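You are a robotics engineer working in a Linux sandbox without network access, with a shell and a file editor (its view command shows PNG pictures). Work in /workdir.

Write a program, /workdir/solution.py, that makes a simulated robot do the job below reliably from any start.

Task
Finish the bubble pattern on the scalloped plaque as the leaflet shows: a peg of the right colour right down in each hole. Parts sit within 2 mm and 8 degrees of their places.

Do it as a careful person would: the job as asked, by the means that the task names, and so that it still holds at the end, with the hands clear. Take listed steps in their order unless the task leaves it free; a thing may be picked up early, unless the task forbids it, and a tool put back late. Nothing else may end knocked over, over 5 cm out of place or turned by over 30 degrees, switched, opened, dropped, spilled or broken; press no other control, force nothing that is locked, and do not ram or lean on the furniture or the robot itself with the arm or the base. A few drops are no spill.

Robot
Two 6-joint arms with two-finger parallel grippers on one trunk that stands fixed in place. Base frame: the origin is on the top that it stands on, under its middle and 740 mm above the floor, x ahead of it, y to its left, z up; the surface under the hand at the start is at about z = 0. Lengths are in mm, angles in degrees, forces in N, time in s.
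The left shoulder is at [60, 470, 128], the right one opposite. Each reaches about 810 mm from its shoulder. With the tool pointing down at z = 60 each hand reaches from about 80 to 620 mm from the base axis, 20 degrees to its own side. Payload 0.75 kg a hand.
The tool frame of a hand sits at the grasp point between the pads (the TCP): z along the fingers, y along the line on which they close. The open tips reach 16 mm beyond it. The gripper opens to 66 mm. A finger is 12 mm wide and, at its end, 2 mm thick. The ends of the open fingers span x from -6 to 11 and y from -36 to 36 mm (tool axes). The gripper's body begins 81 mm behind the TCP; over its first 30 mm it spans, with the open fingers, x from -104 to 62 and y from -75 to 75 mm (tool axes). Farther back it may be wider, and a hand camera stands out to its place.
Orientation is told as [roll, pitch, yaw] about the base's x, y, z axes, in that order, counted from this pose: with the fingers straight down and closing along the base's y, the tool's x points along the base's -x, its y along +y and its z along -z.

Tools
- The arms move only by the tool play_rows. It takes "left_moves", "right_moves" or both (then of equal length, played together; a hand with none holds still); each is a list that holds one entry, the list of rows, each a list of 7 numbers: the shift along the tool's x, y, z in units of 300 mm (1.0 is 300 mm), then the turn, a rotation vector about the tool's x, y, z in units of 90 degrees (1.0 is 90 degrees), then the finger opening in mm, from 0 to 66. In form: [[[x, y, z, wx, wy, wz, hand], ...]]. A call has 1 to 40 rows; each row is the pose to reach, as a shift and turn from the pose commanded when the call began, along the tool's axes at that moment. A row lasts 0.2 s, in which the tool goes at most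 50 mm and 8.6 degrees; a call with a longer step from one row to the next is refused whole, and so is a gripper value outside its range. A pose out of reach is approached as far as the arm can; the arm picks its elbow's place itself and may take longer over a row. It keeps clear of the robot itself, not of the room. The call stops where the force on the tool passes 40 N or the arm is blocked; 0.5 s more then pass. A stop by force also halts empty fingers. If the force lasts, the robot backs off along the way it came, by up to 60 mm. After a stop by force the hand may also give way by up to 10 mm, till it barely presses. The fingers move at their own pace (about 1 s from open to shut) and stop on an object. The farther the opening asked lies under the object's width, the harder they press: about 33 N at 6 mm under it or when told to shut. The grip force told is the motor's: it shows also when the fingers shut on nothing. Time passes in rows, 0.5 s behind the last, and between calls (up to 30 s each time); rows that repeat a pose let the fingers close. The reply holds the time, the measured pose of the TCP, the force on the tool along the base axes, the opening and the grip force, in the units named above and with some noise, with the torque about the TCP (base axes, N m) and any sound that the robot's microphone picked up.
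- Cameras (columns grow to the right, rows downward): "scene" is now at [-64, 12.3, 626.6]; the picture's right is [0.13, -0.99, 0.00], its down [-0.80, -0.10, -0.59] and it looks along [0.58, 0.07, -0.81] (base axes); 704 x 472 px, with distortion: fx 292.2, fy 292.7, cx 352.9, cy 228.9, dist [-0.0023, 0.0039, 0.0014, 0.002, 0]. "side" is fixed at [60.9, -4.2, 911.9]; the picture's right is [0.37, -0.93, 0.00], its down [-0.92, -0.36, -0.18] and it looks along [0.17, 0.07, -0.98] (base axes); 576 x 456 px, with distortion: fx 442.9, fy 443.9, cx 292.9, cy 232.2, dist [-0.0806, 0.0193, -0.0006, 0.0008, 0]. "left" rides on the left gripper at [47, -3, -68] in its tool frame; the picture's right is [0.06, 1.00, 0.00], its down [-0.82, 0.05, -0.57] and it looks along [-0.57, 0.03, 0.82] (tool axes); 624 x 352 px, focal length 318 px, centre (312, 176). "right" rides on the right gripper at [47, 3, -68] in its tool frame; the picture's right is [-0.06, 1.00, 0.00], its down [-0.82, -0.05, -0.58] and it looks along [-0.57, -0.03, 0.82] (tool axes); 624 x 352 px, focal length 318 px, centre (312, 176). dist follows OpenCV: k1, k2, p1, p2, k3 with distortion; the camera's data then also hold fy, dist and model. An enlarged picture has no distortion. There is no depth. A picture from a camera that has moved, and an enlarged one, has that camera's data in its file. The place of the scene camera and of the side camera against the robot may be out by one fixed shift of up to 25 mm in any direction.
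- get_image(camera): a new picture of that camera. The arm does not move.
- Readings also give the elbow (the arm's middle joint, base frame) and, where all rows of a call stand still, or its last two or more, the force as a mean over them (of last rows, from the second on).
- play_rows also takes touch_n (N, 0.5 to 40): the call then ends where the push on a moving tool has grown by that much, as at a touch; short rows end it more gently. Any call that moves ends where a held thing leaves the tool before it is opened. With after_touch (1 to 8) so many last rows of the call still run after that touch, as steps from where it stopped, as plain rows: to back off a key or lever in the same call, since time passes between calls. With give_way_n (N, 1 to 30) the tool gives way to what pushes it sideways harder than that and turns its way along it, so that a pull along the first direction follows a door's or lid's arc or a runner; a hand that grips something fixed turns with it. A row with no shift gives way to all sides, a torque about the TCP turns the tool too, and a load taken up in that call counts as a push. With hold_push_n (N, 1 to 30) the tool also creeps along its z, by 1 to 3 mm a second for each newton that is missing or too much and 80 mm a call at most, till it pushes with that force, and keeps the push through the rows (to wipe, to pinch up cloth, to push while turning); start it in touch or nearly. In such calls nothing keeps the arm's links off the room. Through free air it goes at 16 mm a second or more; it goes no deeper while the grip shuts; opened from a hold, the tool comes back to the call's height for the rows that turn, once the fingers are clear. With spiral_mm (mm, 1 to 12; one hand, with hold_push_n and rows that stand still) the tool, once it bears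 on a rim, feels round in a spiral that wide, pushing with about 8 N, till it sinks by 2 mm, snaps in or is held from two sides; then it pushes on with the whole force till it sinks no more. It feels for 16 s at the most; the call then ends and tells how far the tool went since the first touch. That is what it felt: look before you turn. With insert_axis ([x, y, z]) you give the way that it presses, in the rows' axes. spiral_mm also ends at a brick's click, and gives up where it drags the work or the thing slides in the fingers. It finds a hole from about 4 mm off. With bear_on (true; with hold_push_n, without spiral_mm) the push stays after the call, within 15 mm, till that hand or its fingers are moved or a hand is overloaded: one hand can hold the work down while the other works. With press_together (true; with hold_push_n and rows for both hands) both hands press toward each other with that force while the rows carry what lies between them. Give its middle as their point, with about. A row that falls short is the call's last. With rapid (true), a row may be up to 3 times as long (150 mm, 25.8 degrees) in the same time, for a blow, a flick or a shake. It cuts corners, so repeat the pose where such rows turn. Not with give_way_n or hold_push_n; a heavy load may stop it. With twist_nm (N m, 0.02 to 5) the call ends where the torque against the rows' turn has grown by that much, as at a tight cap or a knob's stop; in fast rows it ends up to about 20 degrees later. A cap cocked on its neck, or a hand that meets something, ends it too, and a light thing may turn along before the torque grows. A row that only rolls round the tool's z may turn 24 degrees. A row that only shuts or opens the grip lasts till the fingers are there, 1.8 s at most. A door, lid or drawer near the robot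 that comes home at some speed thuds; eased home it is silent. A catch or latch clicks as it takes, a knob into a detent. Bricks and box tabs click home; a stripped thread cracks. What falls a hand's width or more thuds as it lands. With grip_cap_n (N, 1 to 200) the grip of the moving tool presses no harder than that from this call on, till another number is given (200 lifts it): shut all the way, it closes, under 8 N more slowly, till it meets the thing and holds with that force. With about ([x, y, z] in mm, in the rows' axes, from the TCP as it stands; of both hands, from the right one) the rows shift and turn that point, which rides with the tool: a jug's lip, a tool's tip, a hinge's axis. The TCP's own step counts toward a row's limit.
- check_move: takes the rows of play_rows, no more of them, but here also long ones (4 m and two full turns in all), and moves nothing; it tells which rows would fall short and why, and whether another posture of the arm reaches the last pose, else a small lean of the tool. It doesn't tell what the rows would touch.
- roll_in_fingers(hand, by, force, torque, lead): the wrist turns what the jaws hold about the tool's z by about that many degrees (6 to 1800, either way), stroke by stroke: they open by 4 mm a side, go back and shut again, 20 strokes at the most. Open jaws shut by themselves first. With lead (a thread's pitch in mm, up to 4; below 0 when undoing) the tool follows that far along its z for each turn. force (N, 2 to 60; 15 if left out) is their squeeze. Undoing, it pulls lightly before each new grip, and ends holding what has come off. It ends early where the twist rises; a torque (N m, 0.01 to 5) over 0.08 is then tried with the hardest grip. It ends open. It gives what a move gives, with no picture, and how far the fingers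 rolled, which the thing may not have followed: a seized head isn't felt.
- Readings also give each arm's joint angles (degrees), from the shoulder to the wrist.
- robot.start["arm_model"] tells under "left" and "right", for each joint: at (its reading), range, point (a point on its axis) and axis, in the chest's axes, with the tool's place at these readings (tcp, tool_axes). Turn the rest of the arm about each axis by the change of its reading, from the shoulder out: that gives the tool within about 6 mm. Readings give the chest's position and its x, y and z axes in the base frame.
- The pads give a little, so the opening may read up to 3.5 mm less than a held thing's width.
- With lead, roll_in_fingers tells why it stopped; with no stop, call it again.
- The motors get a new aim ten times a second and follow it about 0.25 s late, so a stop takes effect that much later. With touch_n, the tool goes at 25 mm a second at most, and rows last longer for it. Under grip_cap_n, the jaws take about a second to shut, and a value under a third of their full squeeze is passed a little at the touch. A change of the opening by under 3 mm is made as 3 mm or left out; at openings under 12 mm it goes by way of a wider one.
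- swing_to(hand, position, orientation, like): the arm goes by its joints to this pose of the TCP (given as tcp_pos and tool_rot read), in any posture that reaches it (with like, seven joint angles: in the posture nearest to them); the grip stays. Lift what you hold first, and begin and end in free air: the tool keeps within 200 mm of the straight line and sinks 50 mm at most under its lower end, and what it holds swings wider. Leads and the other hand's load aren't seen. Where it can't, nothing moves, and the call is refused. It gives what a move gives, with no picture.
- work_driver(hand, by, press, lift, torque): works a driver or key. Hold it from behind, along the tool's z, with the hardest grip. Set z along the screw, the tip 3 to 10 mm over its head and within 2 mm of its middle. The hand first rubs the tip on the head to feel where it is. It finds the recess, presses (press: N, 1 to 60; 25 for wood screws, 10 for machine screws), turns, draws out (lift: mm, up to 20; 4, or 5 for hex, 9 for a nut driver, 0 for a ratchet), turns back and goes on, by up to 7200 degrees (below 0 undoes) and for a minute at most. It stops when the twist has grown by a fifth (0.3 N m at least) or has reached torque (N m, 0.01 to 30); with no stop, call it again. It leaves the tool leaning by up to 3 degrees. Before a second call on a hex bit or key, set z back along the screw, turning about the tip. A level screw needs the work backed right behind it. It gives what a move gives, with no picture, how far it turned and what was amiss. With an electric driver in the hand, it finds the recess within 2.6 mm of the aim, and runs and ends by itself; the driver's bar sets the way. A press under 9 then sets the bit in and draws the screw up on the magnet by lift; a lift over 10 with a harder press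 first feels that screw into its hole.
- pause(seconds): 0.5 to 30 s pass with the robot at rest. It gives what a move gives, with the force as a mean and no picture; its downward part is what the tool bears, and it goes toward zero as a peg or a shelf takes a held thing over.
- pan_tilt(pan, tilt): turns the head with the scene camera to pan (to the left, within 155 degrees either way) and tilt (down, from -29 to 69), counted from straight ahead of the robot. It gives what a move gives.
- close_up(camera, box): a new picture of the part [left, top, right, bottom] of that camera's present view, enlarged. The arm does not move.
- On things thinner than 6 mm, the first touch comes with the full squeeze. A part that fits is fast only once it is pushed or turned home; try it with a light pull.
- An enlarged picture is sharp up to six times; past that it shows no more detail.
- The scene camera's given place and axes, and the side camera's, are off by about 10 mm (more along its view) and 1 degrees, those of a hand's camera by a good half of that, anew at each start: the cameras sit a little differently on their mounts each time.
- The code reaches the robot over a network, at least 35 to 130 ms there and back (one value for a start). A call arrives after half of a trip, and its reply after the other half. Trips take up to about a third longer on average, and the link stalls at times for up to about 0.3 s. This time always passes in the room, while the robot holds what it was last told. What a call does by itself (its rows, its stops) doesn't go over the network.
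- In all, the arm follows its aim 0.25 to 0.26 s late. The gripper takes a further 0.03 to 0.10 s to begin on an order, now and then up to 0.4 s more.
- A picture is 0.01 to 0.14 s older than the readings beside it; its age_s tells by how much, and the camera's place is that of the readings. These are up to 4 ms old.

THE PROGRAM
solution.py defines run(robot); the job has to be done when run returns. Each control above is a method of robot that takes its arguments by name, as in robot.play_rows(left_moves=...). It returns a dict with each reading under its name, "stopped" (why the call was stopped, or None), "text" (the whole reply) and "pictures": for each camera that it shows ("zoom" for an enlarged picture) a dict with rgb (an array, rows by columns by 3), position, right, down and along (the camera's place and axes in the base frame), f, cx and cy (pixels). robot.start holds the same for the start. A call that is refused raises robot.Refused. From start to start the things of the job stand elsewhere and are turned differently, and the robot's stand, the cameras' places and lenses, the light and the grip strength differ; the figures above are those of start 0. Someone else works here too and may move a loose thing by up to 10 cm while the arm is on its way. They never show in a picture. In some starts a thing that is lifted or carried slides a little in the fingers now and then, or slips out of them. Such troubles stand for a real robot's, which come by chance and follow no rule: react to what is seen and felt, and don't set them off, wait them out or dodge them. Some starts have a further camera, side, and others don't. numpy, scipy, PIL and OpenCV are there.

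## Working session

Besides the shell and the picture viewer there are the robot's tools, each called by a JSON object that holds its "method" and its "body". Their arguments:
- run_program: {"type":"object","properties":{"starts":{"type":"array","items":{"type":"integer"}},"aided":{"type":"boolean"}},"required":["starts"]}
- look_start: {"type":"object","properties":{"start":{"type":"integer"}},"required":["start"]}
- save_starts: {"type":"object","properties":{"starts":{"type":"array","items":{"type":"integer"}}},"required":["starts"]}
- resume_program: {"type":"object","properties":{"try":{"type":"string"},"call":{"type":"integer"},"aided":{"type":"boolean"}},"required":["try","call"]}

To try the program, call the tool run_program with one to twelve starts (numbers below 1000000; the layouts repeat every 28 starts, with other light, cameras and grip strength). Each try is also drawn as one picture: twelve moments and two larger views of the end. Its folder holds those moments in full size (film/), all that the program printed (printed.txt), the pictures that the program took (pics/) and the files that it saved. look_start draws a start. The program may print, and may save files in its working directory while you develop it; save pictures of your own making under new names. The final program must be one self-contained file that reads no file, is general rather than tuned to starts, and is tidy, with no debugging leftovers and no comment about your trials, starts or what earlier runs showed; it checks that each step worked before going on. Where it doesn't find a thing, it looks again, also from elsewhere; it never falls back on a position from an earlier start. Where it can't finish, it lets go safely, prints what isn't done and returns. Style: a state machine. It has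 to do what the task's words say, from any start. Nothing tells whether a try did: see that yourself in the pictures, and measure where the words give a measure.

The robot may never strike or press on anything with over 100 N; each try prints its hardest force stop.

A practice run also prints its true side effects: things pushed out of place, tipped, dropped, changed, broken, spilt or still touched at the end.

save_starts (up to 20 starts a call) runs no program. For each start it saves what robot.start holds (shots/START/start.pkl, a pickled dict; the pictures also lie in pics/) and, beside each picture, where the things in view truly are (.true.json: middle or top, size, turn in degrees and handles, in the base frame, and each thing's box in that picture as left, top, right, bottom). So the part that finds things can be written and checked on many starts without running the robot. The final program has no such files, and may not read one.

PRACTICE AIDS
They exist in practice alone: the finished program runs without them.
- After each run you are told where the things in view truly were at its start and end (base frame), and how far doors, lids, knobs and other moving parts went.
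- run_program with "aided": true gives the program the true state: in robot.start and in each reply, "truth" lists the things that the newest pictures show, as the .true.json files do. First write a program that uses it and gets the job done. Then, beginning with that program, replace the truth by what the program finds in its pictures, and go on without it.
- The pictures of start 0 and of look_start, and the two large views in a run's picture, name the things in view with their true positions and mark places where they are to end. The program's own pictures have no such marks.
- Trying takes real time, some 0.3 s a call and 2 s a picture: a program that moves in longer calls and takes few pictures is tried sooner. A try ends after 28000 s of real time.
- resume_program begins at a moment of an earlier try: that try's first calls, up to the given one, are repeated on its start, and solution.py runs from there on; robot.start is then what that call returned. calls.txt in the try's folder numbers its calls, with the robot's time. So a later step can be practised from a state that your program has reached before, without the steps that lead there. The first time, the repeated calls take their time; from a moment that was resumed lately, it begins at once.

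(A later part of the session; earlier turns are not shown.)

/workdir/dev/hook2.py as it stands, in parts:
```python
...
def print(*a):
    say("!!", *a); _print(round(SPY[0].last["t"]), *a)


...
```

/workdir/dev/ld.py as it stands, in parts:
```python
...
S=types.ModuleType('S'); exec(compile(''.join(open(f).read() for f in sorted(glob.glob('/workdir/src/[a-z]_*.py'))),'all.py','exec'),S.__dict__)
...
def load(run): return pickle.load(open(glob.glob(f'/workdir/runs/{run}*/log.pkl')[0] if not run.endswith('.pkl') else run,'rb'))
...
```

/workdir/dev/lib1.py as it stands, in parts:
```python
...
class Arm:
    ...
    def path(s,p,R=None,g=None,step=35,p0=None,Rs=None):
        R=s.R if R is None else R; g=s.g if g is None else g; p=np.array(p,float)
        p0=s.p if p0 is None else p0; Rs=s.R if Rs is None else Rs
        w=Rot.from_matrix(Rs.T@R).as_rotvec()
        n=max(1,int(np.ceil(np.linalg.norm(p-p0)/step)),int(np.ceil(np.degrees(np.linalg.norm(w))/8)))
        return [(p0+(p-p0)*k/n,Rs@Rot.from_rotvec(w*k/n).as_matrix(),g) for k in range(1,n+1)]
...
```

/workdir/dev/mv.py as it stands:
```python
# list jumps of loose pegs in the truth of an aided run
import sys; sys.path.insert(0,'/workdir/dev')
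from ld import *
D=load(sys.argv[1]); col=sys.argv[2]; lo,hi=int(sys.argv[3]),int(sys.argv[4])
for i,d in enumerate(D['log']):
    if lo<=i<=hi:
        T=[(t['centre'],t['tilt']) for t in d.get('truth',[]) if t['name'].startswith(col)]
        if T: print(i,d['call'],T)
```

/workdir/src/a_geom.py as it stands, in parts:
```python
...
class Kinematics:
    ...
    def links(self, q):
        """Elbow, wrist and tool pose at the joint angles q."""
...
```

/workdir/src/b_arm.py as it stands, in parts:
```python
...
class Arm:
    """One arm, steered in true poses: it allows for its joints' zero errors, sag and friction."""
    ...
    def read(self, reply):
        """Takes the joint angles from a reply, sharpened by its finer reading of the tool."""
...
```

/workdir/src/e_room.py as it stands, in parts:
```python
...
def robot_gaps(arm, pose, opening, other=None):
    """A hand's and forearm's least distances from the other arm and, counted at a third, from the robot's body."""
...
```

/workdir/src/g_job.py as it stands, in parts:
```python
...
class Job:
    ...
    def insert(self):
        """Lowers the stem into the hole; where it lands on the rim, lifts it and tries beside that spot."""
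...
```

{"method": "run_program", "body": {"starts": [145,152,161,167,142,149], "aided": true}}

```text
start 145: the program ran to its end; ended at 1338 s after 726 calls; force stops 0; side effects: none; picture: runs/028_start145/film.png
truly, at the start (base frame, mm): scalloped plaque middle [218.0, 19.0, 9.0], turned -82.0 degrees; blue bubble peg middle [166.0, 296.0, 20.0], turned -121.0 degrees; blue bubble peg middle [205.0, -295.0, 12.0], turned -174.0 degrees; blue bubble peg middle [218.0, 211.0, 20.0], turned -121.0 degrees; red bubble peg middle [204.0, 273.0, 19.0], turned -121.0 degrees; red bubble peg middle [276.0, -181.0, 19.0], turned -90.0 degrees; red bubble peg middle [256.0, 188.0, 19.0], turned -121.0 degrees; red bubble peg middle [231.0, -227.0, 19.0], turned -90.0 degrees; green bubble peg middle [181.0, 234.0, 20.0], turned -121.0 degrees; green bubble peg middle [188.0, -181.0, 20.0], turned -90.0 degrees; green bubble peg middle [320.0, -181.0, 20.0], turned -90.0 degrees; pink bubble peg middle [280.0, 228.0, 21.0], turned -121.0 degrees; pink bubble peg middle [232.0, -181.0, 21.0], turned -90.0 degrees; pink bubble peg middle [242.0, 250.0, 21.0], turned -121.0 degrees; plaque leaflet middle [471.0, 0.0, 133.0], turned -92.0 degrees; yellow bubble peg middle [275.0, -227.0, 20.0], turned -90.0 degrees
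truly, at the end (base frame, mm): scalloped plaque middle [218.0, 20.0, 9.0], turned -82.0 degrees; blue bubble peg middle [266.0, 19.0, 17.0], turned -91.0 degrees; blue bubble peg middle [284.0, -14.0, 17.0], turned -103.0 degrees; blue bubble peg middle [283.0, 54.0, 17.0], turned -60.0 degrees; red bubble peg middle [232.0, 40.0, 16.0], turned -142.0 degrees; red bubble peg middle [251.0, 73.0, 16.0], turned 37.0 degrees; red bubble peg middle [232.0, 1.0, 16.0], turned -143.0 degrees; red bubble peg middle [251.0, -32.0, 16.0], turned -85.0 degrees; green bubble peg middle [205.0, 71.0, 17.0], turned -165.0 degrees; green bubble peg middle [206.0, -32.0, 17.0], turned -80.0 degrees; green bubble peg middle [193.0, 20.0, 17.0], turned -65.0 degrees; pink bubble peg middle [164.0, -29.0, 18.0], turned 174.0 degrees; pink bubble peg middle [162.0, 64.0, 18.0], turned -122.0 degrees; pink bubble peg middle [155.0, 17.0, 18.0], turned -143.0 degrees; yellow bubble peg middle [274.0, -226.0, 20.0], turned -90.0 degrees; drop holder middle [211.0, 242.0, 9.0], turned -121.0 degrees
162 DROPPED at [199.6 230.4  77.8]
166 AIM: the blue peg has slipped
416 DROPPED at [ 276.2 -145.9   78.4]
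419 AIM: the red peg has slipped
657 DROPPED at [206.4 102.2  77.4]
659 AIM: the green peg has slipped
821 DROPPED at [202.6 -84.8  78. ]
823 AIM: the pink peg has slipped
1121 SET_DOWN: the pink peg was put down
1336 Done: every hole has its peg.
pecks 16 inspect 5 cpu 76 pics 212

start 152: the program ran to its end; ended at 918 s after 494 calls; force stops 0; side effects: none; picture: runs/028_start152/film.png
truly, at the start (base frame, mm): scalloped plaque middle [217.0, -51.0, 9.0], turned -88.0 degrees; blue bubble peg middle [86.0, 210.0, 20.0], turned -85.0 degrees; blue bubble peg middle [-6.0, -337.0, 12.0], turned 133.0 degrees; blue bubble peg middle [177.0, 173.0, 20.0], turned -85.0 degrees; red bubble peg middle [129.0, 214.0, 19.0], turned -85.0 degrees; red bubble peg middle [229.0, -209.0, 19.0], turned -94.0 degrees; red bubble peg middle [221.0, 177.0, 19.0], turned -85.0 degrees; red bubble peg middle [182.0, -252.0, 19.0], turned -94.0 degrees; green bubble peg middle [77.0, -15.0, 12.0], turned -143.0 degrees; green bubble peg middle [141.0, -204.0, 20.0], turned -94.0 degrees; green bubble peg middle [273.0, -212.0, 20.0], turned -94.0 degrees; pink bubble peg middle [217.0, 222.0, 21.0], turned -85.0 degrees; pink bubble peg middle [185.0, -206.0, 21.0], turned -94.0 degrees; pink bubble peg middle [173.0, 218.0, 21.0], turned -85.0 degrees; plaque leaflet middle [456.0, -15.0, 133.0], turned -91.0 degrees; yellow bubble peg middle [226.0, -255.0, 20.0], turned -94.0 degrees
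truly, at the end (base frame, mm): scalloped plaque middle [217.0, -51.0, 9.0], turned -88.0 degrees; blue bubble peg middle [285.0, -24.0, 17.0], turned -2.0 degrees; blue bubble peg middle [280.0, -92.0, 17.0], turned 109.0 degrees; blue bubble peg middle [265.0, -56.0, 17.0], turned -60.0 degrees; red bubble peg middle [229.0, -70.0, 16.0], turned -90.0 degrees; red bubble peg middle [256.0, -1.0, 16.0], turned 17.0 degrees; red bubble peg middle [233.0, -32.0, 16.0], turned -101.0 degrees; red bubble peg middle [244.0, -106.0, 16.0], turned -80.0 degrees; green bubble peg middle [193.0, -48.0, 17.0], turned -60.0 degrees; green bubble peg middle [200.0, -100.0, 17.0], turned -149.0 degrees; green bubble peg middle [210.0, 1.0, 17.0], turned -68.0 degrees; pink bubble peg middle [158.0, -93.0, 18.0], turned -146.0 degrees; pink bubble peg middle [155.0, -47.0, 18.0], turned -129.0 degrees; pink bubble peg middle [166.0, -1.0, 18.0], turned -90.0 degrees; yellow bubble peg middle [225.0, -254.0, 20.0], turned -93.0 degrees; drop holder middle [204.0, -230.0, 9.0], turned -93.0 degrees
164 DROPPED at [177.4 166.   79. ]
168 AIM: the blue peg has slipped
343 DROPPED at [ 225.2 -204.5   80. ]
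346 AIM: the red peg has slipped
589 DROPPED at [ 138.  -195.3   78.1]
592 AIM: the green peg has slipped
751 DROPPED at [ 179.4 -201.1   80.5]
754 AIM: the pink peg has slipped
916 Done: every hole has its peg.
pecks 13 inspect 1 cpu 51 pics 177

start 161: the program ran to its end; ended at 719 s after 326 calls; force stops 0; side effects: none; picture: runs/028_start161/film.png
truly, at the start (base frame, mm): scalloped plaque middle [234.0, 64.0, 9.0], turned -83.0 degrees; blue bubble peg middle [266.0, 311.0, 20.0], turned -103.0 degrees; blue bubble peg middle [86.0, -273.0, 12.0], turned -103.0 degrees; blue bubble peg middle [342.0, 246.0, 20.0], turned -103.0 degrees; red bubble peg middle [309.0, 301.0, 19.0], turned -103.0 degrees; red bubble peg middle [139.0, -142.0, 19.0], turned -67.0 degrees; red bubble peg middle [385.0, 236.0, 19.0], turned -103.0 degrees; red bubble peg middle [117.0, -201.0, 19.0], turned -67.0 degrees; green bubble peg middle [299.0, 256.0, 20.0], turned -103.0 degrees; green bubble peg middle [58.0, -177.0, 20.0], turned -67.0 degrees; green bubble peg middle [179.0, -124.0, 20.0], turned -67.0 degrees; pink bubble peg middle [395.0, 281.0, 21.0], turned -103.0 degrees; pink bubble peg middle [98.0, -159.0, 21.0], turned -67.0 degrees; pink bubble peg middle [352.0, 291.0, 21.0], turned -103.0 degrees; plaque leaflet middle [487.0, -38.0, 133.0], turned -90.0 degrees; yellow bubble peg middle [256.0, 266.0, 20.0], turned -103.0 degrees
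truly, at the end (base frame, mm): scalloped plaque middle [234.0, 64.0, 9.0], turned -83.0 degrees; blue bubble peg middle [283.0, -183.0, 12.0], turned 125.0 degrees; blue bubble peg middle [282.0, 62.0, 17.0], turned 57.0 degrees; blue bubble peg middle [300.0, 96.0, 17.0], turned -69.0 degrees; red bubble peg middle [310.0, 301.0, 19.0], turned -103.0 degrees; red bubble peg middle [139.0, -142.0, 19.0], turned -67.0 degrees; red bubble peg middle [385.0, 236.0, 19.0], turned -103.0 degrees; red bubble peg middle [117.0, -201.0, 19.0], turned -67.0 degrees; green bubble peg middle [299.0, 256.0, 20.0], turned -103.0 degrees; green bubble peg middle [58.0, -177.0, 20.0], turned -67.0 degrees; green bubble peg middle [179.0, -124.0, 20.0], turned -67.0 degrees; pink bubble peg middle [395.0, 281.0, 21.0], turned -103.0 degrees; pink bubble peg middle [98.0, -159.0, 21.0], turned -67.0 degrees; pink bubble peg middle [352.0, 291.0, 21.0], turned -103.0 degrees; drop holder middle [326.0, 274.0, 9.0], turned -103.0 degrees; yellow bubble peg middle [256.0, 267.0, 20.0], turned -103.0 degrees
162 DROPPED at [298.2  94.7  77.4]
163 AIM: the blue peg has slipped
283 INSPECT: the left arm was stopped on its way
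308 AIM: the blue peg has slipped
502 SET_DOWN: the blue peg was put down
538 PICK: the blue peg is no longer there
643 INSPECT: the left arm was stopped on its way
646 SURVEY: the left arm was stopped on its way
649 SURVEY: the left arm was stopped on its way
652 SURVEY: the left arm was stopped on its way
655 SURVEY: the left arm was stopped on its way
658 SURVEY: the left arm was stopped on its way
660 SURVEY: the left arm was stopped on its way
663 SURVEY: the left arm was stopped on its way
666 SURVEY: the left arm was stopped on its way
669 SURVEY: the left arm was stopped on its way
672 SURVEY: the left arm was stopped on its way
675 SURVEY: the left arm was stopped on its way
678 SURVEY: the left arm was stopped on its way
681 SURVEY: the left arm was stopped on its way
684 SURVEY: the left arm was stopped on its way
686 SURVEY: the left arm was stopped on its way
690 SURVEY: the left arm was stopped on its way
692 SURVEY: the left arm was stopped on its way
696 SURVEY: the left arm was stopped on its way
704 FINISH: the blue peg was put down
719 Not done: 1 blue hole(s) without a peg.
719 Not done: 4 red hole(s) without a peg.
719 Not done: 3 green hole(s) without a peg.
719 Not done: 3 pink hole(s) without a peg.
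pecks 2 inspect 3 cpu 68 pics 116

start 167: the program ran to its end; ended at 1142 s after 572 calls; force stops 0; side effects: none; picture: runs/028_start167/film.png
truly, at the start (base frame, mm): scalloped plaque middle [225.0, -40.0, 9.0], turned -92.0 degrees; blue bubble peg middle [134.0, 235.0, 20.0], turned -114.0 degrees; blue bubble peg middle [98.0, -210.0, 12.0], turned -18.0 degrees; blue bubble peg middle [196.0, 157.0, 20.0], turned -114.0 degrees; red bubble peg middle [174.0, 217.0, 19.0], turned -114.0 degrees; red bubble peg middle [262.0, -222.0, 19.0], turned -90.0 degrees; red bubble peg middle [236.0, 140.0, 19.0], turned -114.0 degrees; red bubble peg middle [218.0, -268.0, 19.0], turned -90.0 degrees; green bubble peg middle [155.0, 175.0, 20.0], turned -114.0 degrees; green bubble peg middle [174.0, -222.0, 20.0], turned -90.0 degrees; green bubble peg middle [352.0, -239.0, 11.0], turned 96.0 degrees; pink bubble peg middle [254.0, 182.0, 21.0], turned -114.0 degrees; pink bubble peg middle [292.0, -185.0, 13.0], turned -82.0 degrees; pink bubble peg middle [214.0, 200.0, 21.0], turned -114.0 degrees; plaque leaflet middle [471.0, 54.0, 133.0], turned -85.0 degrees; yellow bubble peg middle [262.0, -268.0, 20.0], turned -90.0 degrees
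truly, at the end (base frame, mm): scalloped plaque middle [225.0, -40.0, 9.0], turned -92.0 degrees; blue bubble peg middle [272.0, -48.0, 17.0], turned -109.0 degrees; blue bubble peg middle [285.0, -85.0, 17.0], turned 27.0 degrees; blue bubble peg middle [295.0, -17.0, 17.0], turned -47.0 degrees; red bubble peg middle [266.0, 8.0, 16.0], turned -126.0 degrees; red bubble peg middle [248.0, -97.0, 16.0], turned -150.0 degrees; red bubble peg middle [236.0, -60.0, 16.0], turned -128.0 degrees; red bubble peg middle [243.0, -22.0, 16.0], turned 25.0 degrees; green bubble peg middle [222.0, 12.0, 17.0], turned -164.0 degrees; green bubble peg middle [205.0, -89.0, 17.0], turned -84.0 degrees; green bubble peg middle [201.0, -36.0, 17.0], turned 35.0 degrees; pink bubble peg middle [163.0, -32.0, 18.0], turned -128.0 degrees; pink bubble peg middle [164.0, -80.0, 18.0], turned -117.0 degrees; pink bubble peg middle [177.0, 13.0, 18.0], turned -127.0 degrees; yellow bubble peg middle [262.0, -268.0, 20.0], turned -90.0 degrees; drop holder middle [240.0, -245.0, 9.0], turned -90.0 degrees
165 DROPPED at [151.7 188.9  78.7]
169 AIM: the blue peg has slipped
337 DROPPED at [243.1 -60.9  78.4]
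339 AIM: the red peg has slipped
522 DROPPED at [231.   15.6  78.8]
524 AIM: the green peg has slipped
946 DROPPED at [249.3  51.5 102.9]
948 AIM: the green peg has slipped
1139 Done: every hole has its peg.
pecks 14 inspect 3 cpu 74 pics 197

start 142: the program ran to its end; ended at 1029 s after 567 calls; force stops 0; side effects: none; picture: runs/028_start142/film.png
truly, at the start (base frame, mm): scalloped plaque middle [209.0, 85.0, 9.0], turned -83.0 degrees; blue bubble peg middle [102.0, 316.0, 20.0], turned -77.0 degrees; blue bubble peg middle [52.0, -191.0, 12.0], turned -69.0 degrees; blue bubble peg middle [198.0, 292.0, 20.0], turned -77.0 degrees; red bubble peg middle [145.0, 326.0, 19.0], turned -77.0 degrees; red bubble peg middle [204.0, -60.0, 11.0], turned -114.0 degrees; red bubble peg middle [241.0, 302.0, 19.0], turned -77.0 degrees; red bubble peg middle [211.0, -189.0, 19.0], turned -81.0 degrees; green bubble peg middle [155.0, 281.0, 20.0], turned -77.0 degrees; green bubble peg middle [161.0, -151.0, 20.0], turned -81.0 degrees; green bubble peg middle [291.0, -130.0, 20.0], turned -81.0 degrees; pink bubble peg middle [230.0, 346.0, 21.0], turned -77.0 degrees; pink bubble peg middle [204.0, -144.0, 21.0], turned -81.0 degrees; pink bubble peg middle [188.0, 336.0, 21.0], turned -77.0 degrees; plaque leaflet middle [447.0, 3.0, 133.0], turned -89.0 degrees; yellow bubble peg middle [255.0, -182.0, 20.0], turned -81.0 degrees
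truly, at the end (base frame, mm): scalloped plaque middle [209.0, 85.0, 9.0], turned -83.0 degrees; blue bubble peg middle [275.0, 49.0, 17.0], turned 2.0 degrees; blue bubble peg middle [256.0, 84.0, 17.0], turned 116.0 degrees; blue bubble peg middle [275.0, 117.0, 17.0], turned -30.0 degrees; red bubble peg middle [244.0, 138.0, 16.0], turned -105.0 degrees; red bubble peg middle [222.0, 67.0, 16.0], turned -130.0 degrees; red bubble peg middle [224.0, 105.0, 16.0], turned -88.0 degrees; red bubble peg middle [240.0, 33.0, 16.0], turned -83.0 degrees; green bubble peg middle [198.0, 137.0, 17.0], turned -91.0 degrees; green bubble peg middle [196.0, 34.0, 17.0], turned -119.0 degrees; green bubble peg middle [185.0, 86.0, 17.0], turned -60.0 degrees; pink bubble peg middle [154.0, 131.0, 18.0], turned -123.0 degrees; pink bubble peg middle [146.0, 84.0, 18.0], turned -74.0 degrees; pink bubble peg middle [154.0, 37.0, 18.0], turned -106.0 degrees; drop holder middle [171.0, 309.0, 9.0], turned -77.0 degrees; yellow bubble peg middle [255.0, -183.0, 20.0], turned -81.0 degrees
166 DROPPED at [214.5 130.8  77.5]
168 AIM: the blue peg has slipped
350 DROPPED at [224.6  44.9  77.7]
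352 AIM: the red peg has slipped
527 DROPPED at [156.8 278.4  79. ]
531 AIM: the green peg has slipped
573 PICK: the left hand has not got hold of the green peg
748 DROPPED at [194.6 238.8  78.1]
751 AIM: the pink peg has slipped
801 AIM: the pink peg has slipped
1026 Done: every hole has its peg.
pecks 13 inspect 1 cpu 64 pics 223

start 149: the program ran to its end; ended at 1050 s after 550 calls; force stops 0; side effects: none; picture: runs/028_start149/film.png
truly, at the start (base frame, mm): scalloped plaque middle [215.0, -13.0, 9.0], turned -93.0 degrees; blue bubble peg middle [180.0, 188.0, 20.0], turned -66.0 degrees; blue bubble peg middle [19.0, -162.0, 12.0], turned 171.0 degrees; blue bubble peg middle [279.0, 181.0, 20.0], turned -66.0 degrees; red bubble peg middle [220.0, 205.0, 19.0], turned -66.0 degrees; red bubble peg middle [289.0, -226.0, 19.0], turned -115.0 degrees; red bubble peg middle [319.0, 199.0, 19.0], turned -66.0 degrees; red bubble peg middle [229.0, -249.0, 19.0], turned -115.0 degrees; green bubble peg middle [239.0, 163.0, 20.0], turned -66.0 degrees; green bubble peg middle [209.0, -189.0, 20.0], turned -115.0 degrees; green bubble peg middle [329.0, -245.0, 20.0], turned -115.0 degrees; pink bubble peg middle [301.0, 241.0, 21.0], turned -66.0 degrees; pink bubble peg middle [249.0, -208.0, 21.0], turned -115.0 degrees; pink bubble peg middle [260.0, 223.0, 21.0], turned -66.0 degrees; yellow bubble peg middle [269.0, -268.0, 20.0], turned -115.0 degrees; plaque leaflet middle [495.0, -10.0, 133.0], turned -84.0 degrees
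truly, at the end (base frame, mm): scalloped plaque middle [215.0, -13.0, 9.0], turned -93.0 degrees; blue bubble peg middle [262.0, -22.0, 17.0], turned 6.0 degrees; blue bubble peg middle [273.0, -59.0, 17.0], turned -104.0 degrees; blue bubble peg middle [285.0, 8.0, 17.0], turned -17.0 degrees; red bubble peg middle [258.0, 33.0, 16.0], turned -67.0 degrees; red bubble peg middle [236.0, -70.0, 16.0], turned -89.0 degrees; red bubble peg middle [233.0, 5.0, 16.0], turned -102.0 degrees; red bubble peg middle [225.0, -34.0, 16.0], turned 43.0 degrees; green bubble peg middle [213.0, 41.0, 17.0], turned -87.0 degrees; green bubble peg middle [193.0, -61.0, 17.0], turned -112.0 degrees; green bubble peg middle [191.0, -8.0, 17.0], turned -89.0 degrees; pink bubble peg middle [168.0, 41.0, 18.0], turned -92.0 degrees; pink bubble peg middle [152.0, -51.0, 18.0], turned -107.0 degrees; pink bubble peg middle [153.0, -3.0, 18.0], turned -96.0 degrees; yellow bubble peg middle [268.0, -266.0, 20.0], turned -115.0 degrees; drop holder middle [258.0, -236.0, 9.0], turned -115.0 degrees
133 DROPPED at [283.   12.4  92.4]
134 AIM: the blue peg has slipped
275 DROPPED at [  33.9 -136.9   77.4]
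279 AIM: the blue peg has slipped
525 DROPPED at [ 238.9 -125.3   77.9]
527 AIM: the red peg has slipped
618 SET_DOWN: the red peg was put down
823 DROPPED at [ 201.9 -184.6   81.2]
826 AIM: the green peg has slipped
1048 Done: every hole has its peg.
pecks 13 inspect 2 cpu 60 pics 196
```

```bash
cd /workdir; sed -n '/^!! DROPPED/,$p' runs/028_start161/trace.txt | grep -v '^     move\|orient' | cut -c1-210 | head -120; cat dev/p4.py
```

```text
!! DROPPED at [298.2  94.7  77.4]
!! AIM: the blue peg has slipped
RECOVER call 85 t 163 left held [ 4.1  0.  13.1] [ -0.2  -0.1 -57.3] hole 1
SURVEY call 87 t 166 left
   plaque 27 confirm 66 spots (65, 22, array([236.5,  65.7,  15. ]), 0.0)
   filled [2] loose [('bl', 84, -269, 13), ('ye', 156, -182, 23), ('re', 116, -198, 23), ('gr', 58, -173, 23), ('pi', 99, -156, 23), ('gr', 180, -122, 23), ('re', 138, -139, 23), ('bl', 286, 107, 20), ('ye', 25
CHOOSE call 96 t 173 left
MEASURE call 96 t 173 left blue [286.3 106.6  20. ]
   identify 30 2 False [283.5 105.5  24.9] tilt 0@-2 [true [281.0, 104.0, 27.0] tilt 180]
   identify 32 3 True [283.7 105.5  23.3] tilt 178@1 [true [281.0, 104.0, 27.0] tilt 180]
   grasp stem lean 170 [ 60.  16. 106.  -4.  51.  40.]
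PICK call 102 t 193 left
   locate 33 shift [-0.2  0.1  0. ] clear 0.77 
HAND_OVER call 108 t 205 left held [ 5.7  0.  24.5] [10.1 -0.1 56.4] hole 1
   locate 34 shift [ 0.2 -0.7 -1. ] clear 0.73 [true [294.0, 2.0, 167.0] tilt 89]
INSPECT call 121 t 243 right held [ 2.4  0.  14.5] [ 31.2  -1.7 -48.1] hole 1
   STOP 129 stopped in row 31 (right hand): the held thing left the tool; the commanded pose is now the measured one
!! INSPECT: the left arm was stopped on its way
RECOVER call 130 t 283 right held [ 2.4  0.  14.5] [ 31.2  -1.7 -48.1] hole 1
SURVEY call 131 t 285 right held [ 2.4  0.  14.5] [ 31.2  -1.7 -48.1] hole 1
   plaque 35 confirm 67 spots (66, 22, array([236.5,  65.7,  15. ]), 0.0)
   filled [2] loose [('bl', 84, -269, 13), ('re', 116, -198, 23), ('ye', 156, -182, 23), ('pi', 99, -156, 23), ('gr', 58, -174, 23), ('gr', 180, -122, 23), ('re', 138, -139, 23), ('bl', 378, 13, 13), ('ye', 259
AIM call 143 t 296 right held [ 2.4  0.  14.5] [ 31.2  -1.7 -48.1] hole 1
!! AIM: the blue peg has slipped
RECOVER call 145 t 308 right held [ 2.4  0.  14.5] [ 31.2  -1.7 -48.1] hole 0
SURVEY call 147 t 311 right
   plaque 37 confirm 66 spots (65, 22, array([236.5,  65.7,  15. ]), 0.0)
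   filled [2] loose [('bl', 84, -269, 13), ('ye', 156, -182, 23), ('re', 116, -198, 23), ('gr', 58, -173, 23), ('pi', 99, -156, 23), ('gr', 180, -122, 23), ('re', 138, -139, 23), ('bl', 378, 13, 13), ('ye', 259
CHOOSE call 157 t 321 right
MEASURE call 157 t 321 right blue [  84.4 -269.1   13. ]
   identify 40 2 False [  90.1 -273.3    8.8] tilt 150@-65 [true [86.0, -273.0, 12.0] tilt 151]
   identify 42 3 False [  90.4 -273.2    9.3] tilt 151@-65 [true [86.0, -273.0, 12.0] tilt 151]
   identify 44 4 True [  90.4 -273.5    9.3] tilt 150@-64 [true [86.0, -273.0, 12.0] tilt 151]
   grasp stem lean 160 [ 80.   4. 131.   3.  71. -93.]
PICK call 165 t 351 right
   locate 45 shift [-0.4 -0.7  0. ] clear 0.76 
HAND_OVER call 172 t 370 right held [ 7.5  0.  24. ] [19.6 -0.  53.8] hole 0
   locate 46 shift [ 0.2 -0.2  0.7] clear 0.81 [true [297.0, -4.0, 169.0] tilt 90]
INSPECT call 186 t 408 left held [ 2.4  0.  14.3] [ 15.6   0.5 -55.1] hole 0
AIM call 193 t 444 left held [ 3.8  0.7 12. ] [ 15.2   1.8 -55.2] hole 0
   plaque 48 confirm 9 spots (9, 4, array([236.5,  65.7,  15. ]), 0.2)
   locate 49 shift [-0.3 -0.6  0.1] clear 0.64 [true [286.0, 65.0, 49.0] tilt 6]
INSERT call 196 t 446 left held [ 3.7  0.  11.9] [ 15.2   1.8 -55.2] hole 1
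   locate 50 shift [-1.   0.1 -0.2] clear 0.72 [true [281.0, 62.0, 19.0] tilt 2]
RELEASE call 203 t 453 left held [ 4.2  0.2 11.5] [ 15.3   1.6 -55.2] hole 1
   locate 51 shift [-0.1  0.1  0. ] clear 0.72 [true [282.0, 62.0, 17.0] tilt 0]
CHOOSE call 206 t 457 left
MEASURE call 206 t 457 left blue [378.3  12.8  13. ]
   identify 53 2 False [382.8  13.3   9.2] tilt 100@148 [true [383.0, 12.0, 11.0] tilt 94]
   identify 55 3 True [382.6  13.5   9.3] tilt 95@146 [true [383.0, 12.0, 11.0] tilt 94]
   grasp head lean 90 [  59.   49.   54.  -11.   82. -148.]
PICK call 212 t 473 left
   locate 56 shift [-1.   0.5  0. ] clear 0.79 
AIM call 219 t 492 left held [ 5.4  0.  13.4] [-57.3  -0.2   0.2] hole 1
SET_DOWN call 219 t 492 left held [ 5.4  0.  13.4] [-57.3  -0.2   0.2] hole 1
!! SET_DOWN: the blue peg was put down
RECOVER call 222 t 502 left
SURVEY call 224 t 505 left
   plaque 57 confirm 65 spots (64, 21, array([236.5,  65.7,  15. ]), 0.0)
   filled [1, 2] loose [('re', 116, -198, 23), ('ye', 156, -182, 23), ('pi', 99, -156, 23), ('gr', 58, -174, 23), ('gr', 180, -122, 23), ('re', 138, -139, 23), ('bl', 92, 175, 13), ('ye', 259, 266, 23), ('gr', 
CHOOSE call 233 t 512 left
MEASURE call 233 t 512 left blue [ 91.9 175.1  13. ]
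   identify 61 2 False [ 92.9 178.9  10.8] tilt 92@-83 [true [89.0, 179.0, 11.0] tilt 90]
   identify 63 3 True [ 93.3 179.   11.1] tilt 93@-82 [true [89.0, 179.0, 11.0] tilt 90]
   grasp stem lean 110 [ 82.  -9. 146.   4.  27.   4.]
PICK call 239 t 533 left
   locate 64 shift [ 5.3 -2.5  0. ] clear 0.16 
!! PICK: the blue peg is no longer there
RECOVER call 241 t 538 left
SURVEY call 243 t 541 left
   plaque 65 confirm 64 spots (63, 21, array([236.5,  65.7,  15. ]), 0.0)
   filled [1, 2] loose [('re', 116, -198, 23), ('ye', 156, -182, 23), ('pi', 99, -156, 23), ('gr', 58, -174, 23), ('gr', 180, -122, 23), ('re', 138, -139, 23), ('bl', 62, 267, 13), ('ye', 259, 266, 23), ('gr', 
CHOOSE call 252 t 548 left
MEASURE call 252 t 548 left blue [ 61.7 267.4  13. ]
   identify 69 2 False [ 63.8 267.8  10.6] tilt 95@-166 [true [62.0, 265.0, 11.0] tilt 90]
   identify 71 3 True [ 63.8 267.8  10.5] tilt 90@-171 [true [62.0, 265.0, 11.0] tilt 90]
   grasp stem lean 110 [ 66.  -0. 139.  23.  63.  69.]
PICK call 258 t 568 left
   locate 72 shift [-0.3  0.7  0. ] clear 0.69 
HAND_OVER call 265 t 583 left held [15.5  0.  16. ] [53.9 -0.1 19.5] hole 1
   locate 73 shift [ 0.2 -0.6 -0.4] clear 0.73 [true [300.0, 1.0, 170.0] tilt 70]
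INSPECT call 278 t 618 right held [ 3.1  0.  15.2] [ 26.3  -0.  -50.9] hole 1
   TEXT 282 left hand out of reach, approached as far as the arm can: row 2 (row 2: the arm would meet the other arm; short by 4.0 mm and 1.0 degrees)
!! INSPECT: the left arm was stopped on its way
RECOVER call 283 t 643 right held [ 3.1  0.  15.2] [ 26.3  -0.  -50.9] hole 1
SURVEY call 284 t 645 right held [ 3.1  0.  15.2] [ 26.3  -0.  -50.9] hole 1
   TEXT 284 left hand out of reach, approached as far as the arm can: row 1 (row 1: the arm would meet the other arm; short by 9.0 mm and 1.0 degrees)
!! SURVEY: the left arm was stopped on its way
RECOVER call 285 t 646 right held [ 3.1  0.  15.2] [ 26.3  -0.  -50.9] hole 1
SURVEY call 286 t 648 right held [ 3.1  0.  15.2] [ 26.3  -0.  -50.9] hole 1
   TEXT 286 left hand out of reach, approached as far as the arm can: row 1 (row 1: the arm would meet the other arm; short by 11.0 mm and 2.0 degrees)
!! SURVEY: the left arm was stopped on its way
RECOVER call 287 t 649 right held [ 3.1  0.  15.2] [ 26.3  -0.  -50.9] hole 1
SURVEY call 288 t 650 right held [ 3.1  0.  15.2] [ 26.3  -0.  -50.9] hole 1
   TEXT 288 left hand out of reach, approached as far as the arm can: row 1 (row 1: the arm would meet the other arm; short by 11.0 mm and 2.0 degrees)
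!! SURVEY: the left arm was stopped on its way
RECOVER call 289 t 652 right held [ 3.1  0.  15.2] [ 26.3  -0.  -50.9] hole 1
SURVEY call 290 t 653 right held [ 3.1  0.  15.2] [ 26.3  -0.  -50.9] hole 1
   TEXT 290 left hand out of reach, approached as far as the arm can: row 1 (row 1: the arm would meet the other arm; short by 11.0 mm and 2.0 degrees)
!! SURVEY: the left arm was stopped on its way
RECOVER call 291 t 655 right held [ 3.1  0.  15.2] [ 26.3  -0.  -50.9] hole 1
SURVEY call 292 t 656 right held [ 3.1  0.  15.2] [ 26.3  -0.  -50.9] hole 1
   TEXT 292 left hand out of reach, approached as far as the arm can: row 1 (row 1: the arm would meet the other arm; short by 12.0 mm and 2.0 degrees)
!! SURVEY: the left arm was stopped on its way
RECOVER call 293 t 658 right held [ 3.1  0.  15.2] [ 26.3  -0.  -50.9] hole 1
SURVEY call 294 t 659 right held [ 3.1  0.  15.2] [ 26.3  -0.  -50.9] hole 1
   TEXT 294 left hand out of reach, approached as far as the arm can: row 1 (row 1: the arm would meet the other arm; short by 11.0 mm and 2.0 degrees)
!! SURVEY: the left arm was stopped on its way
RECOVER call 295 t 660 right held [ 3.1  0.  15.2] [ 26.3  -0.  -50.9] hole 1
SURVEY call 296 t 662 right held [ 3.1  0.  15.2] [ 26.3  -0.  -50.9] hole 1
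   TEXT 296 left hand out of reach, approached as far as the arm can: row 1 (row 1: the arm would meet the other arm; short by 11.0 mm and 2.0 degrees)
!! SURVEY: the left arm was stopped on its way
RECOVER call 297 t 663 right held [ 3.1  0.  15.2] [ 26.3  -0.  -50.9] hole 1
SURVEY call 298 t 665 right held [ 3.1  0.  15.2] [ 26.3  -0.  -50.9] hole 1
   TEXT 298 left hand out of reach, approached as far as the arm can: row 1 (row 1: the arm would meet the other arm; short by 11.0 mm and 2.0 degrees)
!! SURVEY: the left arm was stopped on its way
RECOVER call 299 t 666 right held [ 3.1  0.  15.2] [ 26.3  -0.  -50.9] hole 1
SURVEY call 300 t 668 right held [ 3.1  0.  15.2] [ 26.3  -0.  -50.9] hole 1
   TEXT 300 left hand out of reach, approached as far as the arm can: row 1 (row 1: the arm would meet the other arm; short by 10.0 mm and 1.0 degrees)
!! SURVEY: the left arm was stopped on its way
import sys; sys.path.insert(0,'/workdir/dev')
from ld import *
D=load(sys.argv[1])
class Rb: start=D['start']
A={s:S.Arm(Rb,s) for s in('left','right')}
for i,d in enumerate(D['log']):
    if d['call']=='swing_to':
        a=A[d['args']['hand']]; a.aim=S.Pose(S.Rotation.from_euler('xyz',d['args']['orientation'],degrees=True).as_matrix()@S.TOOL_DOWN,d['args']['position'])
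    elif d['call']=='play_rows':
        s='left' if 'left_moves' in d['args'] else 'right'; a=A[s]; R=np.array(d['args'][s+'_moves'][0]); P=[a.aim@S.Pose(S.rot_vec(r[3:6]*90),r[:3]*300) for r in R]; a.aim=P[-1]
        if 'out of reach' in d['text'] or d['stopped']:
            print(i,d['text'][:900])
            for k,p in enumerate(P):
                q=a.kin.inverse(p); e,w,t=a.kin.links(q); print(k+1,q.round(),'tcp',t.pos.round(),'wrist',w.round(),'elbow',e.round(),'toolx',t.rot[:,0])
    if 't' in d:
        for x in A.values(): x.read(d)
        if d['call']=='play_rows' and ('out of reach' in d['text'] or d['stopped']):
            a.aim=a.kin.forward(a.joints)
            for x in A.values(): e,w,t=x.kin.links(x.joints); print('  end',x.side,x.joints.round(),'tcp',t.pos.round(),'wrist',w.round(),'elbow',e.round(),'toolx',t.rot[:,0])
```

```bash
cd /workdir; python3 - <<'E'
import sys; sys.path.insert(0,'/workdir/dev')
from ld import *
D=load('028_start161')
class Rb: start=D['start']
A={s:S.Arm(Rb,s) for s in('left','right')}
A['left'].partner,A['right'].partner=A['right'],A['left']
for i in [121,122,123,124,125,126,127,128,129,278,279,280,281,282,283,284,286]:
    d=D['log'][i]
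    if 'left_tcp_pos' not in d: print(i,d['call']); continue
    for x in A.values(): x.read(d)
    n={k:len(v[0]) for k,v in d['args'].items() if 'moves' in k}
    print(i,d['call'],n,'gaps',S.robot_gaps(A['left'],A['left'].tool,A['left'].width).round(), [t['centre'] for t in d.get('truth',[]) if t['name'].startswith('blue')])
    if i in(128,129,281,282):
        for x in A.values(): e,w,t=x.kin.links(x.joints); print('   ',x.side,x.joints.round(),'tcp',t.pos.round(),'wrist',w.round(),'elbow',e.round(),'toolx',t.rot[:,0],'w',x.width)
print(D['log'][129]['text'][:700])
E
ls runs/028_start161/film runs/028_start161/pics | tr '\n' ' ' | cut -c1-600
```

```text
121 play_rows {'left_moves': 40} gaps [335.  67.] [[293.0, 3.0, 166.0], [86.0, -273.0, 12.0], [300.0, 96.0, 17.0]]
122 play_rows {'left_moves': 1} gaps [335.  67.] [[293.0, 3.0, 166.0], [86.0, -273.0, 12.0], [300.0, 96.0, 17.0]]
123 play_rows {'right_moves': 40} gaps [323.  67.] [[256.0, -82.0, 94.0], [86.0, -273.0, 12.0], [300.0, 96.0, 17.0]]
124 play_rows {'right_moves': 1} gaps [323.  67.] [[256.0, -81.0, 94.0], [86.0, -273.0, 12.0], [300.0, 96.0, 17.0]]
125 play_rows {'left_moves': 31} gaps [16. 63.] [[256.0, -82.0, 91.0], [86.0, -273.0, 12.0], [300.0, 96.0, 17.0]]
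126 close_up
127 play_rows {'left_moves': 32} gaps [48. 18.] [[255.0, -82.0, 91.0], [86.0, -273.0, 12.0], [300.0, 96.0, 17.0]]
128 close_up
129 play_rows {'left_moves': 38} gaps [284.  69.] [[331.0, -69.0, 11.0], [86.0, -273.0, 12.0], [300.0, 96.0, 17.0]]
    left [ 12. -12. 103.   1.  89.  15.] tcp [349. 404. 230.] wrist [349. 406. 430.] elbow [ 56. 471. 434.] toolx [-1.   -0.05  0.  ] w 65.9
    right [ 57.  42.  54.  13. 115.  30.] tcp [267. -78. 110.] wrist [359. -15. 276.] elbow [ 195. -264.  309.] toolx [-0.73 -0.39  0.55] w 0.0
278 play_rows {'left_moves': 30} gaps [338.  67.] [[299.0, 2.0, 170.0], [282.0, 62.0, 17.0], [300.0, 96.0, 17.0]]
279 play_rows {'right_moves': 23} gaps [281.  67.] [[258.0, -80.0, 96.0], [282.0, 62.0, 17.0], [300.0, 96.0, 17.0]]
280 play_rows {'left_moves': 38} gaps [ 7. 18.] [[258.0, -80.0, 96.0], [282.0, 62.0, 17.0], [300.0, 96.0, 17.0]]
281 close_up
282 play_rows {'left_moves': 33} gaps [-2. 21.] [[258.0, -80.0, 96.0], [282.0, 62.0, 17.0], [300.0, 96.0, 17.0]]
    left [ 88.  14.  99. -37.  53.  78.] tcp [173.   6. 123.] wrist [ 74.  65. 287.] elbow [ 65. 340. 405.] toolx [-0.71  0.4  -0.57] w 65.9
    right [ 68.  39.  59. -11. 109. -22.] tcp [261. -72. 111.] wrist [259.  22. 288.] elbow [ 148. -254.  326.] toolx [-0.02 -0.88  0.47] w 19.5
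283 play_rows {'left_moves': 4} gaps [-2. 21.] [[258.0, -80.0, 96.0], [282.0, 62.0, 17.0], [300.0, 96.0, 17.0]]
284 play_rows {'left_moves': 1} gaps [-2. 21.] [[258.0, -80.0, 96.0], [282.0, 62.0, 17.0], [300.0, 96.0, 17.0]]
286 play_rows {'left_moves': 1} gaps [-2. 21.] [[258.0, -80.0, 96.0], [282.0, 62.0, 17.0], [300.0, 96.0, 17.0]]
t: 283.2
left_tcp_pos: [348.9, 403.8, 230.1]
left_tool_rot: [-0.7, -0.1, 2.7]
left_wrist_force: [0.7, -1.0, 0.9]
left_torque: [0.07, 0.07, 0.1]
left_gripper_width: 65.9
left_grasp_force: 0.0
left_joint angles: [12.5, -12.0, 0.0, 102.8, 0.6, 89.1, 15.1]
left_elbow: [55.9, 470.9, 434.2]
right_tcp_pos: [267.0, -77.6, 109.6]
right_tool_rot: [-3.4, 33.6, 28.3]
right_wrist_force: [-5.9, -9.3, -1.7]
right_torque: [0.16, 0.0, -0.01]
right_gripper_width: 0.0
right_grasp_force: 24.0
right_joint angles: [56.7, 42.4, 0.0, 54.0, 13.5, 114.7, 29.6]
right_elbow: [195.1, -264.1, 308.9]
left joints allow a turn about the tool's z of: [190.0, -160.0]
chest position: [-0.1, -0.0, 128.1]
chest axes: [[1.0, 0.0,
runs/028_start161/film: 00_0s.png 01_36s.png 02_70s.png 03_105s.png 04_136s.png 05_188s.png 06_230s.png 07_296s.png 08_383s.png 09_484s.png 10_608s.png 11_719s.png  runs/028_start161/pics: 000_left.json 000_left.png 000_right.json 000_right.png 000_scene.json 000_scene.png 000_side.json 000_side.png 004_zoom.json 004_zoom.png 005_zoom.json 005_zoom.png 008_left.json 008_left.png 010_left.json 010_left.png 013_left.json 013_left.png 015_left.json 015_left.png 018_left.json 018_left.png 020_left.json 020_left.png 023_left.json 023_left.png 025_left.json 025_left.png 030_right.json 030_right.png 
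```

```bash
cd /workdir; python3 dev/mv.py 028_start161 blue 233 241 | cut -c1-90; awk '/^!! AIM: the pink peg has slipped/{f=1} f' runs/028_start145/trace.txt | grep -v '^     move\|filled' | cut -c1-170 | head -52
```

```text
233 play_rows [([89.0, 179.0, 11.0], 90), ([282.0, 62.0, 17.0], 0), ([300.0, 96.0, 17.0], 
234 close_up [([89.0, 179.0, 11.0], 90), ([282.0, 62.0, 17.0], 0), ([300.0, 96.0, 17.0], 0
235 play_rows [([89.0, 179.0, 11.0], 90), ([282.0, 62.0, 17.0], 0), ([300.0, 96.0, 17.0], 
236 close_up [([89.0, 179.0, 11.0], 90), ([282.0, 62.0, 17.0], 0), ([300.0, 96.0, 17.0], 0
237 play_rows [([89.0, 179.0, 11.0], 90), ([282.0, 62.0, 17.0], 0), ([300.0, 96.0, 17.0], 
238 close_up [([89.0, 179.0, 11.0], 90), ([282.0, 62.0, 17.0], 0), ([300.0, 96.0, 17.0], 0
239 play_rows [([60.0, 265.0, 11.0], 90), ([282.0, 62.0, 17.0], 0), ([300.0, 96.0, 17.0], 
240 close_up [([60.0, 265.0, 11.0], 90), ([282.0, 62.0, 17.0], 0), ([300.0, 96.0, 17.0], 0
241 play_rows [([61.0, 265.0, 11.0], 90), ([282.0, 62.0, 17.0], 0), ([300.0, 96.0, 17.0], 
!! AIM: the pink peg has slipped
RECOVER call 423 t 823 right held [ 3.2  0.  13. ] [ -0.1   0.1 -57.3] hole 10
SURVEY call 425 t 826 right
   plaque 115 confirm 58 spots (53, 13, array([215.4,  20.3,  15. ]), 0.0)
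CHOOSE call 434 t 833 right
MEASURE call 434 t 833 right pink [ 191.8 -132.6   13. ]
   orient 126 68:tilt 2@101 z12 67:tilt 48@-119 z11 65:tilt 177@70 z10
   identify 127 2 False [ 195.  -134.1   11.8] tilt 0@91 [true [197.0, -135.0, 13.0] tilt 180]
   orient 128 90:tilt 3@104 z11 85:tilt 177@-13 z10 82:tilt 1@-5 z12
   identify 129 3 True [ 194.9 -134.1   11.6] tilt 0@109 [true [197.0, -135.0, 13.0] tilt 180]
   grasp head lean 0 [ 67.  13. 114.   1.  53.   4.]
PICK call 440 t 854 right
   locate 130 shift [-0.4  0.5 -0. ] clear 0.85 
AIM call 447 t 865 right held [ 3.3  0.  13.9] [ -0.1   0.1 -57.3] hole 10
   plaque 131 confirm 18 spots (18, 4, array([215.1,  20.1,  15.3]), 0.3)
   locate 132 shift [-0.4  0.5  0.1] clear 0.83 [true [167.0, -32.0, 55.0] tilt 175]
INSERT call 450 t 869 right held [ 3.1  0.6 13.8] [ -0.1   0.1 -57.3] hole 10
INSPECT call 474 t 897 right held [ 3.1  0.6 13.8] [ -0.1   0.1 -57.3] hole 10
   orient 133 21:tilt 47@135 z101 14:tilt 35@87 z102 14:tilt 51@118 z102
AIM call 480 t 925 right held [ 3.2  1.6 13.3] [-40.3 -10.1 -39.4] hole 10
   plaque 134 confirm 10 spots (10, 2, array([215.1,  18. ,  14.6]), 0.3)
   locate 135 shift [0.4 0.7 0.8] clear 0.61 [true [161.0, 15.0, 51.0] tilt 134]
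INSERT call 483 t 930 right held [ 2.7  0.6 12.9] [-40.3 -10.1 -39.4] hole 11
INSPECT call 533 t 991 right held [ 2.7  0.6 12.9] [-40.3 -10.1 -39.4] hole 11
   orient 136 33:tilt 50@136 z97 30:tilt 53@114 z98 28:tilt 51@-61 z98
AIM call 541 t 1034 right held [ 3.9 -1.9 15. ] [  4.4   1.1 -57.1] hole 11
   plaque 137 confirm 15 spots (15, 2, array([215.1,  20.1,  15.2]), 0.2)
   locate 138 shift [-1.8  1.9  0.3] clear 0.80 [true [166.0, -31.0, 54.0] tilt 176]
INSERT call 544 t 1041 right held [ 3.1  0.6 14.8] [  4.4   1.1 -57.1] hole 10
SET_DOWN call 604 t 1110 right held [ 3.1  0.6 14.8] [  4.4   1.1 -57.1] hole 10
!! SET_DOWN: the pink peg was put down
RECOVER call 607 t 1121 right
SURVEY call 609 t 1124 right
   plaque 139 confirm 58 spots (53, 13, array([215.3,  20.5,  15. ]), 0.0)
CHOOSE call 618 t 1128 right
MEASURE call 618 t 1128 right pink [ 363.2 -354.    13. ]
   orient 150 64:tilt 153@25 z10 64:tilt 154@21 z10 60:tilt 27@-145 z12
   identify 151 2 False [ 373.7 -357.1   10. ] tilt 153@25 [true [372.0, -359.0, 13.0] tilt 151]
   orient 152 92:tilt 152@23 z10 81:tilt 31@-142 z12 81:tilt 25@-154 z12
   identify 153 3 True [ 373.8 -357.3   10.2] tilt 152@23 [true [372.0, -359.0, 13.0] tilt 151]
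   grasp stem lean 140 [ 14.  14. 112.  10.  67.  -1.]
PICK call 624 t 1148 right
   locate 154 shift [-0.5  0.  -0. ] clear 0.61 
HAND_OVER call 630 t 1158 right held [-5.5  0.  22.8] [-36.8  -0.1  43.9] hole 10
   locate 155 shift [-0.1 -0.  -0. ] clear 0.80 [true [305.0, -2.0, 167.0] tilt 69]
INSPECT call 643 t 1194 left held [ 2.  0. 14.] [ 28.   -1.2 -50. ] hole 10
   orient 156 49:tilt 5@72 z102 21:tilt 15@59 z101 18:tilt 16@-72 z103
AIM call 650 t 1231 left held [ 4.   1.  14.5] [ 30.4   2.2 -48.5] hole 10
   plaque 157 confirm 19 spots (19, 5, array([215.5,  20.7,  15.1]), 0.2)
   locate 158 shift [-1.  -2.2 -0.1] clear 0.74 [true [163.0, 63.0, 50.0] tilt 5]
INSERT call 653 t 1235 left held [ 2.1 -0.1 13.6] [ 30.4   2.2 -48.5] hole 12
   locate 159 shift [-0.1 -0.1  0. ] clear 0.75 [true [164.0, 64.0, 30.0] tilt 3]
```

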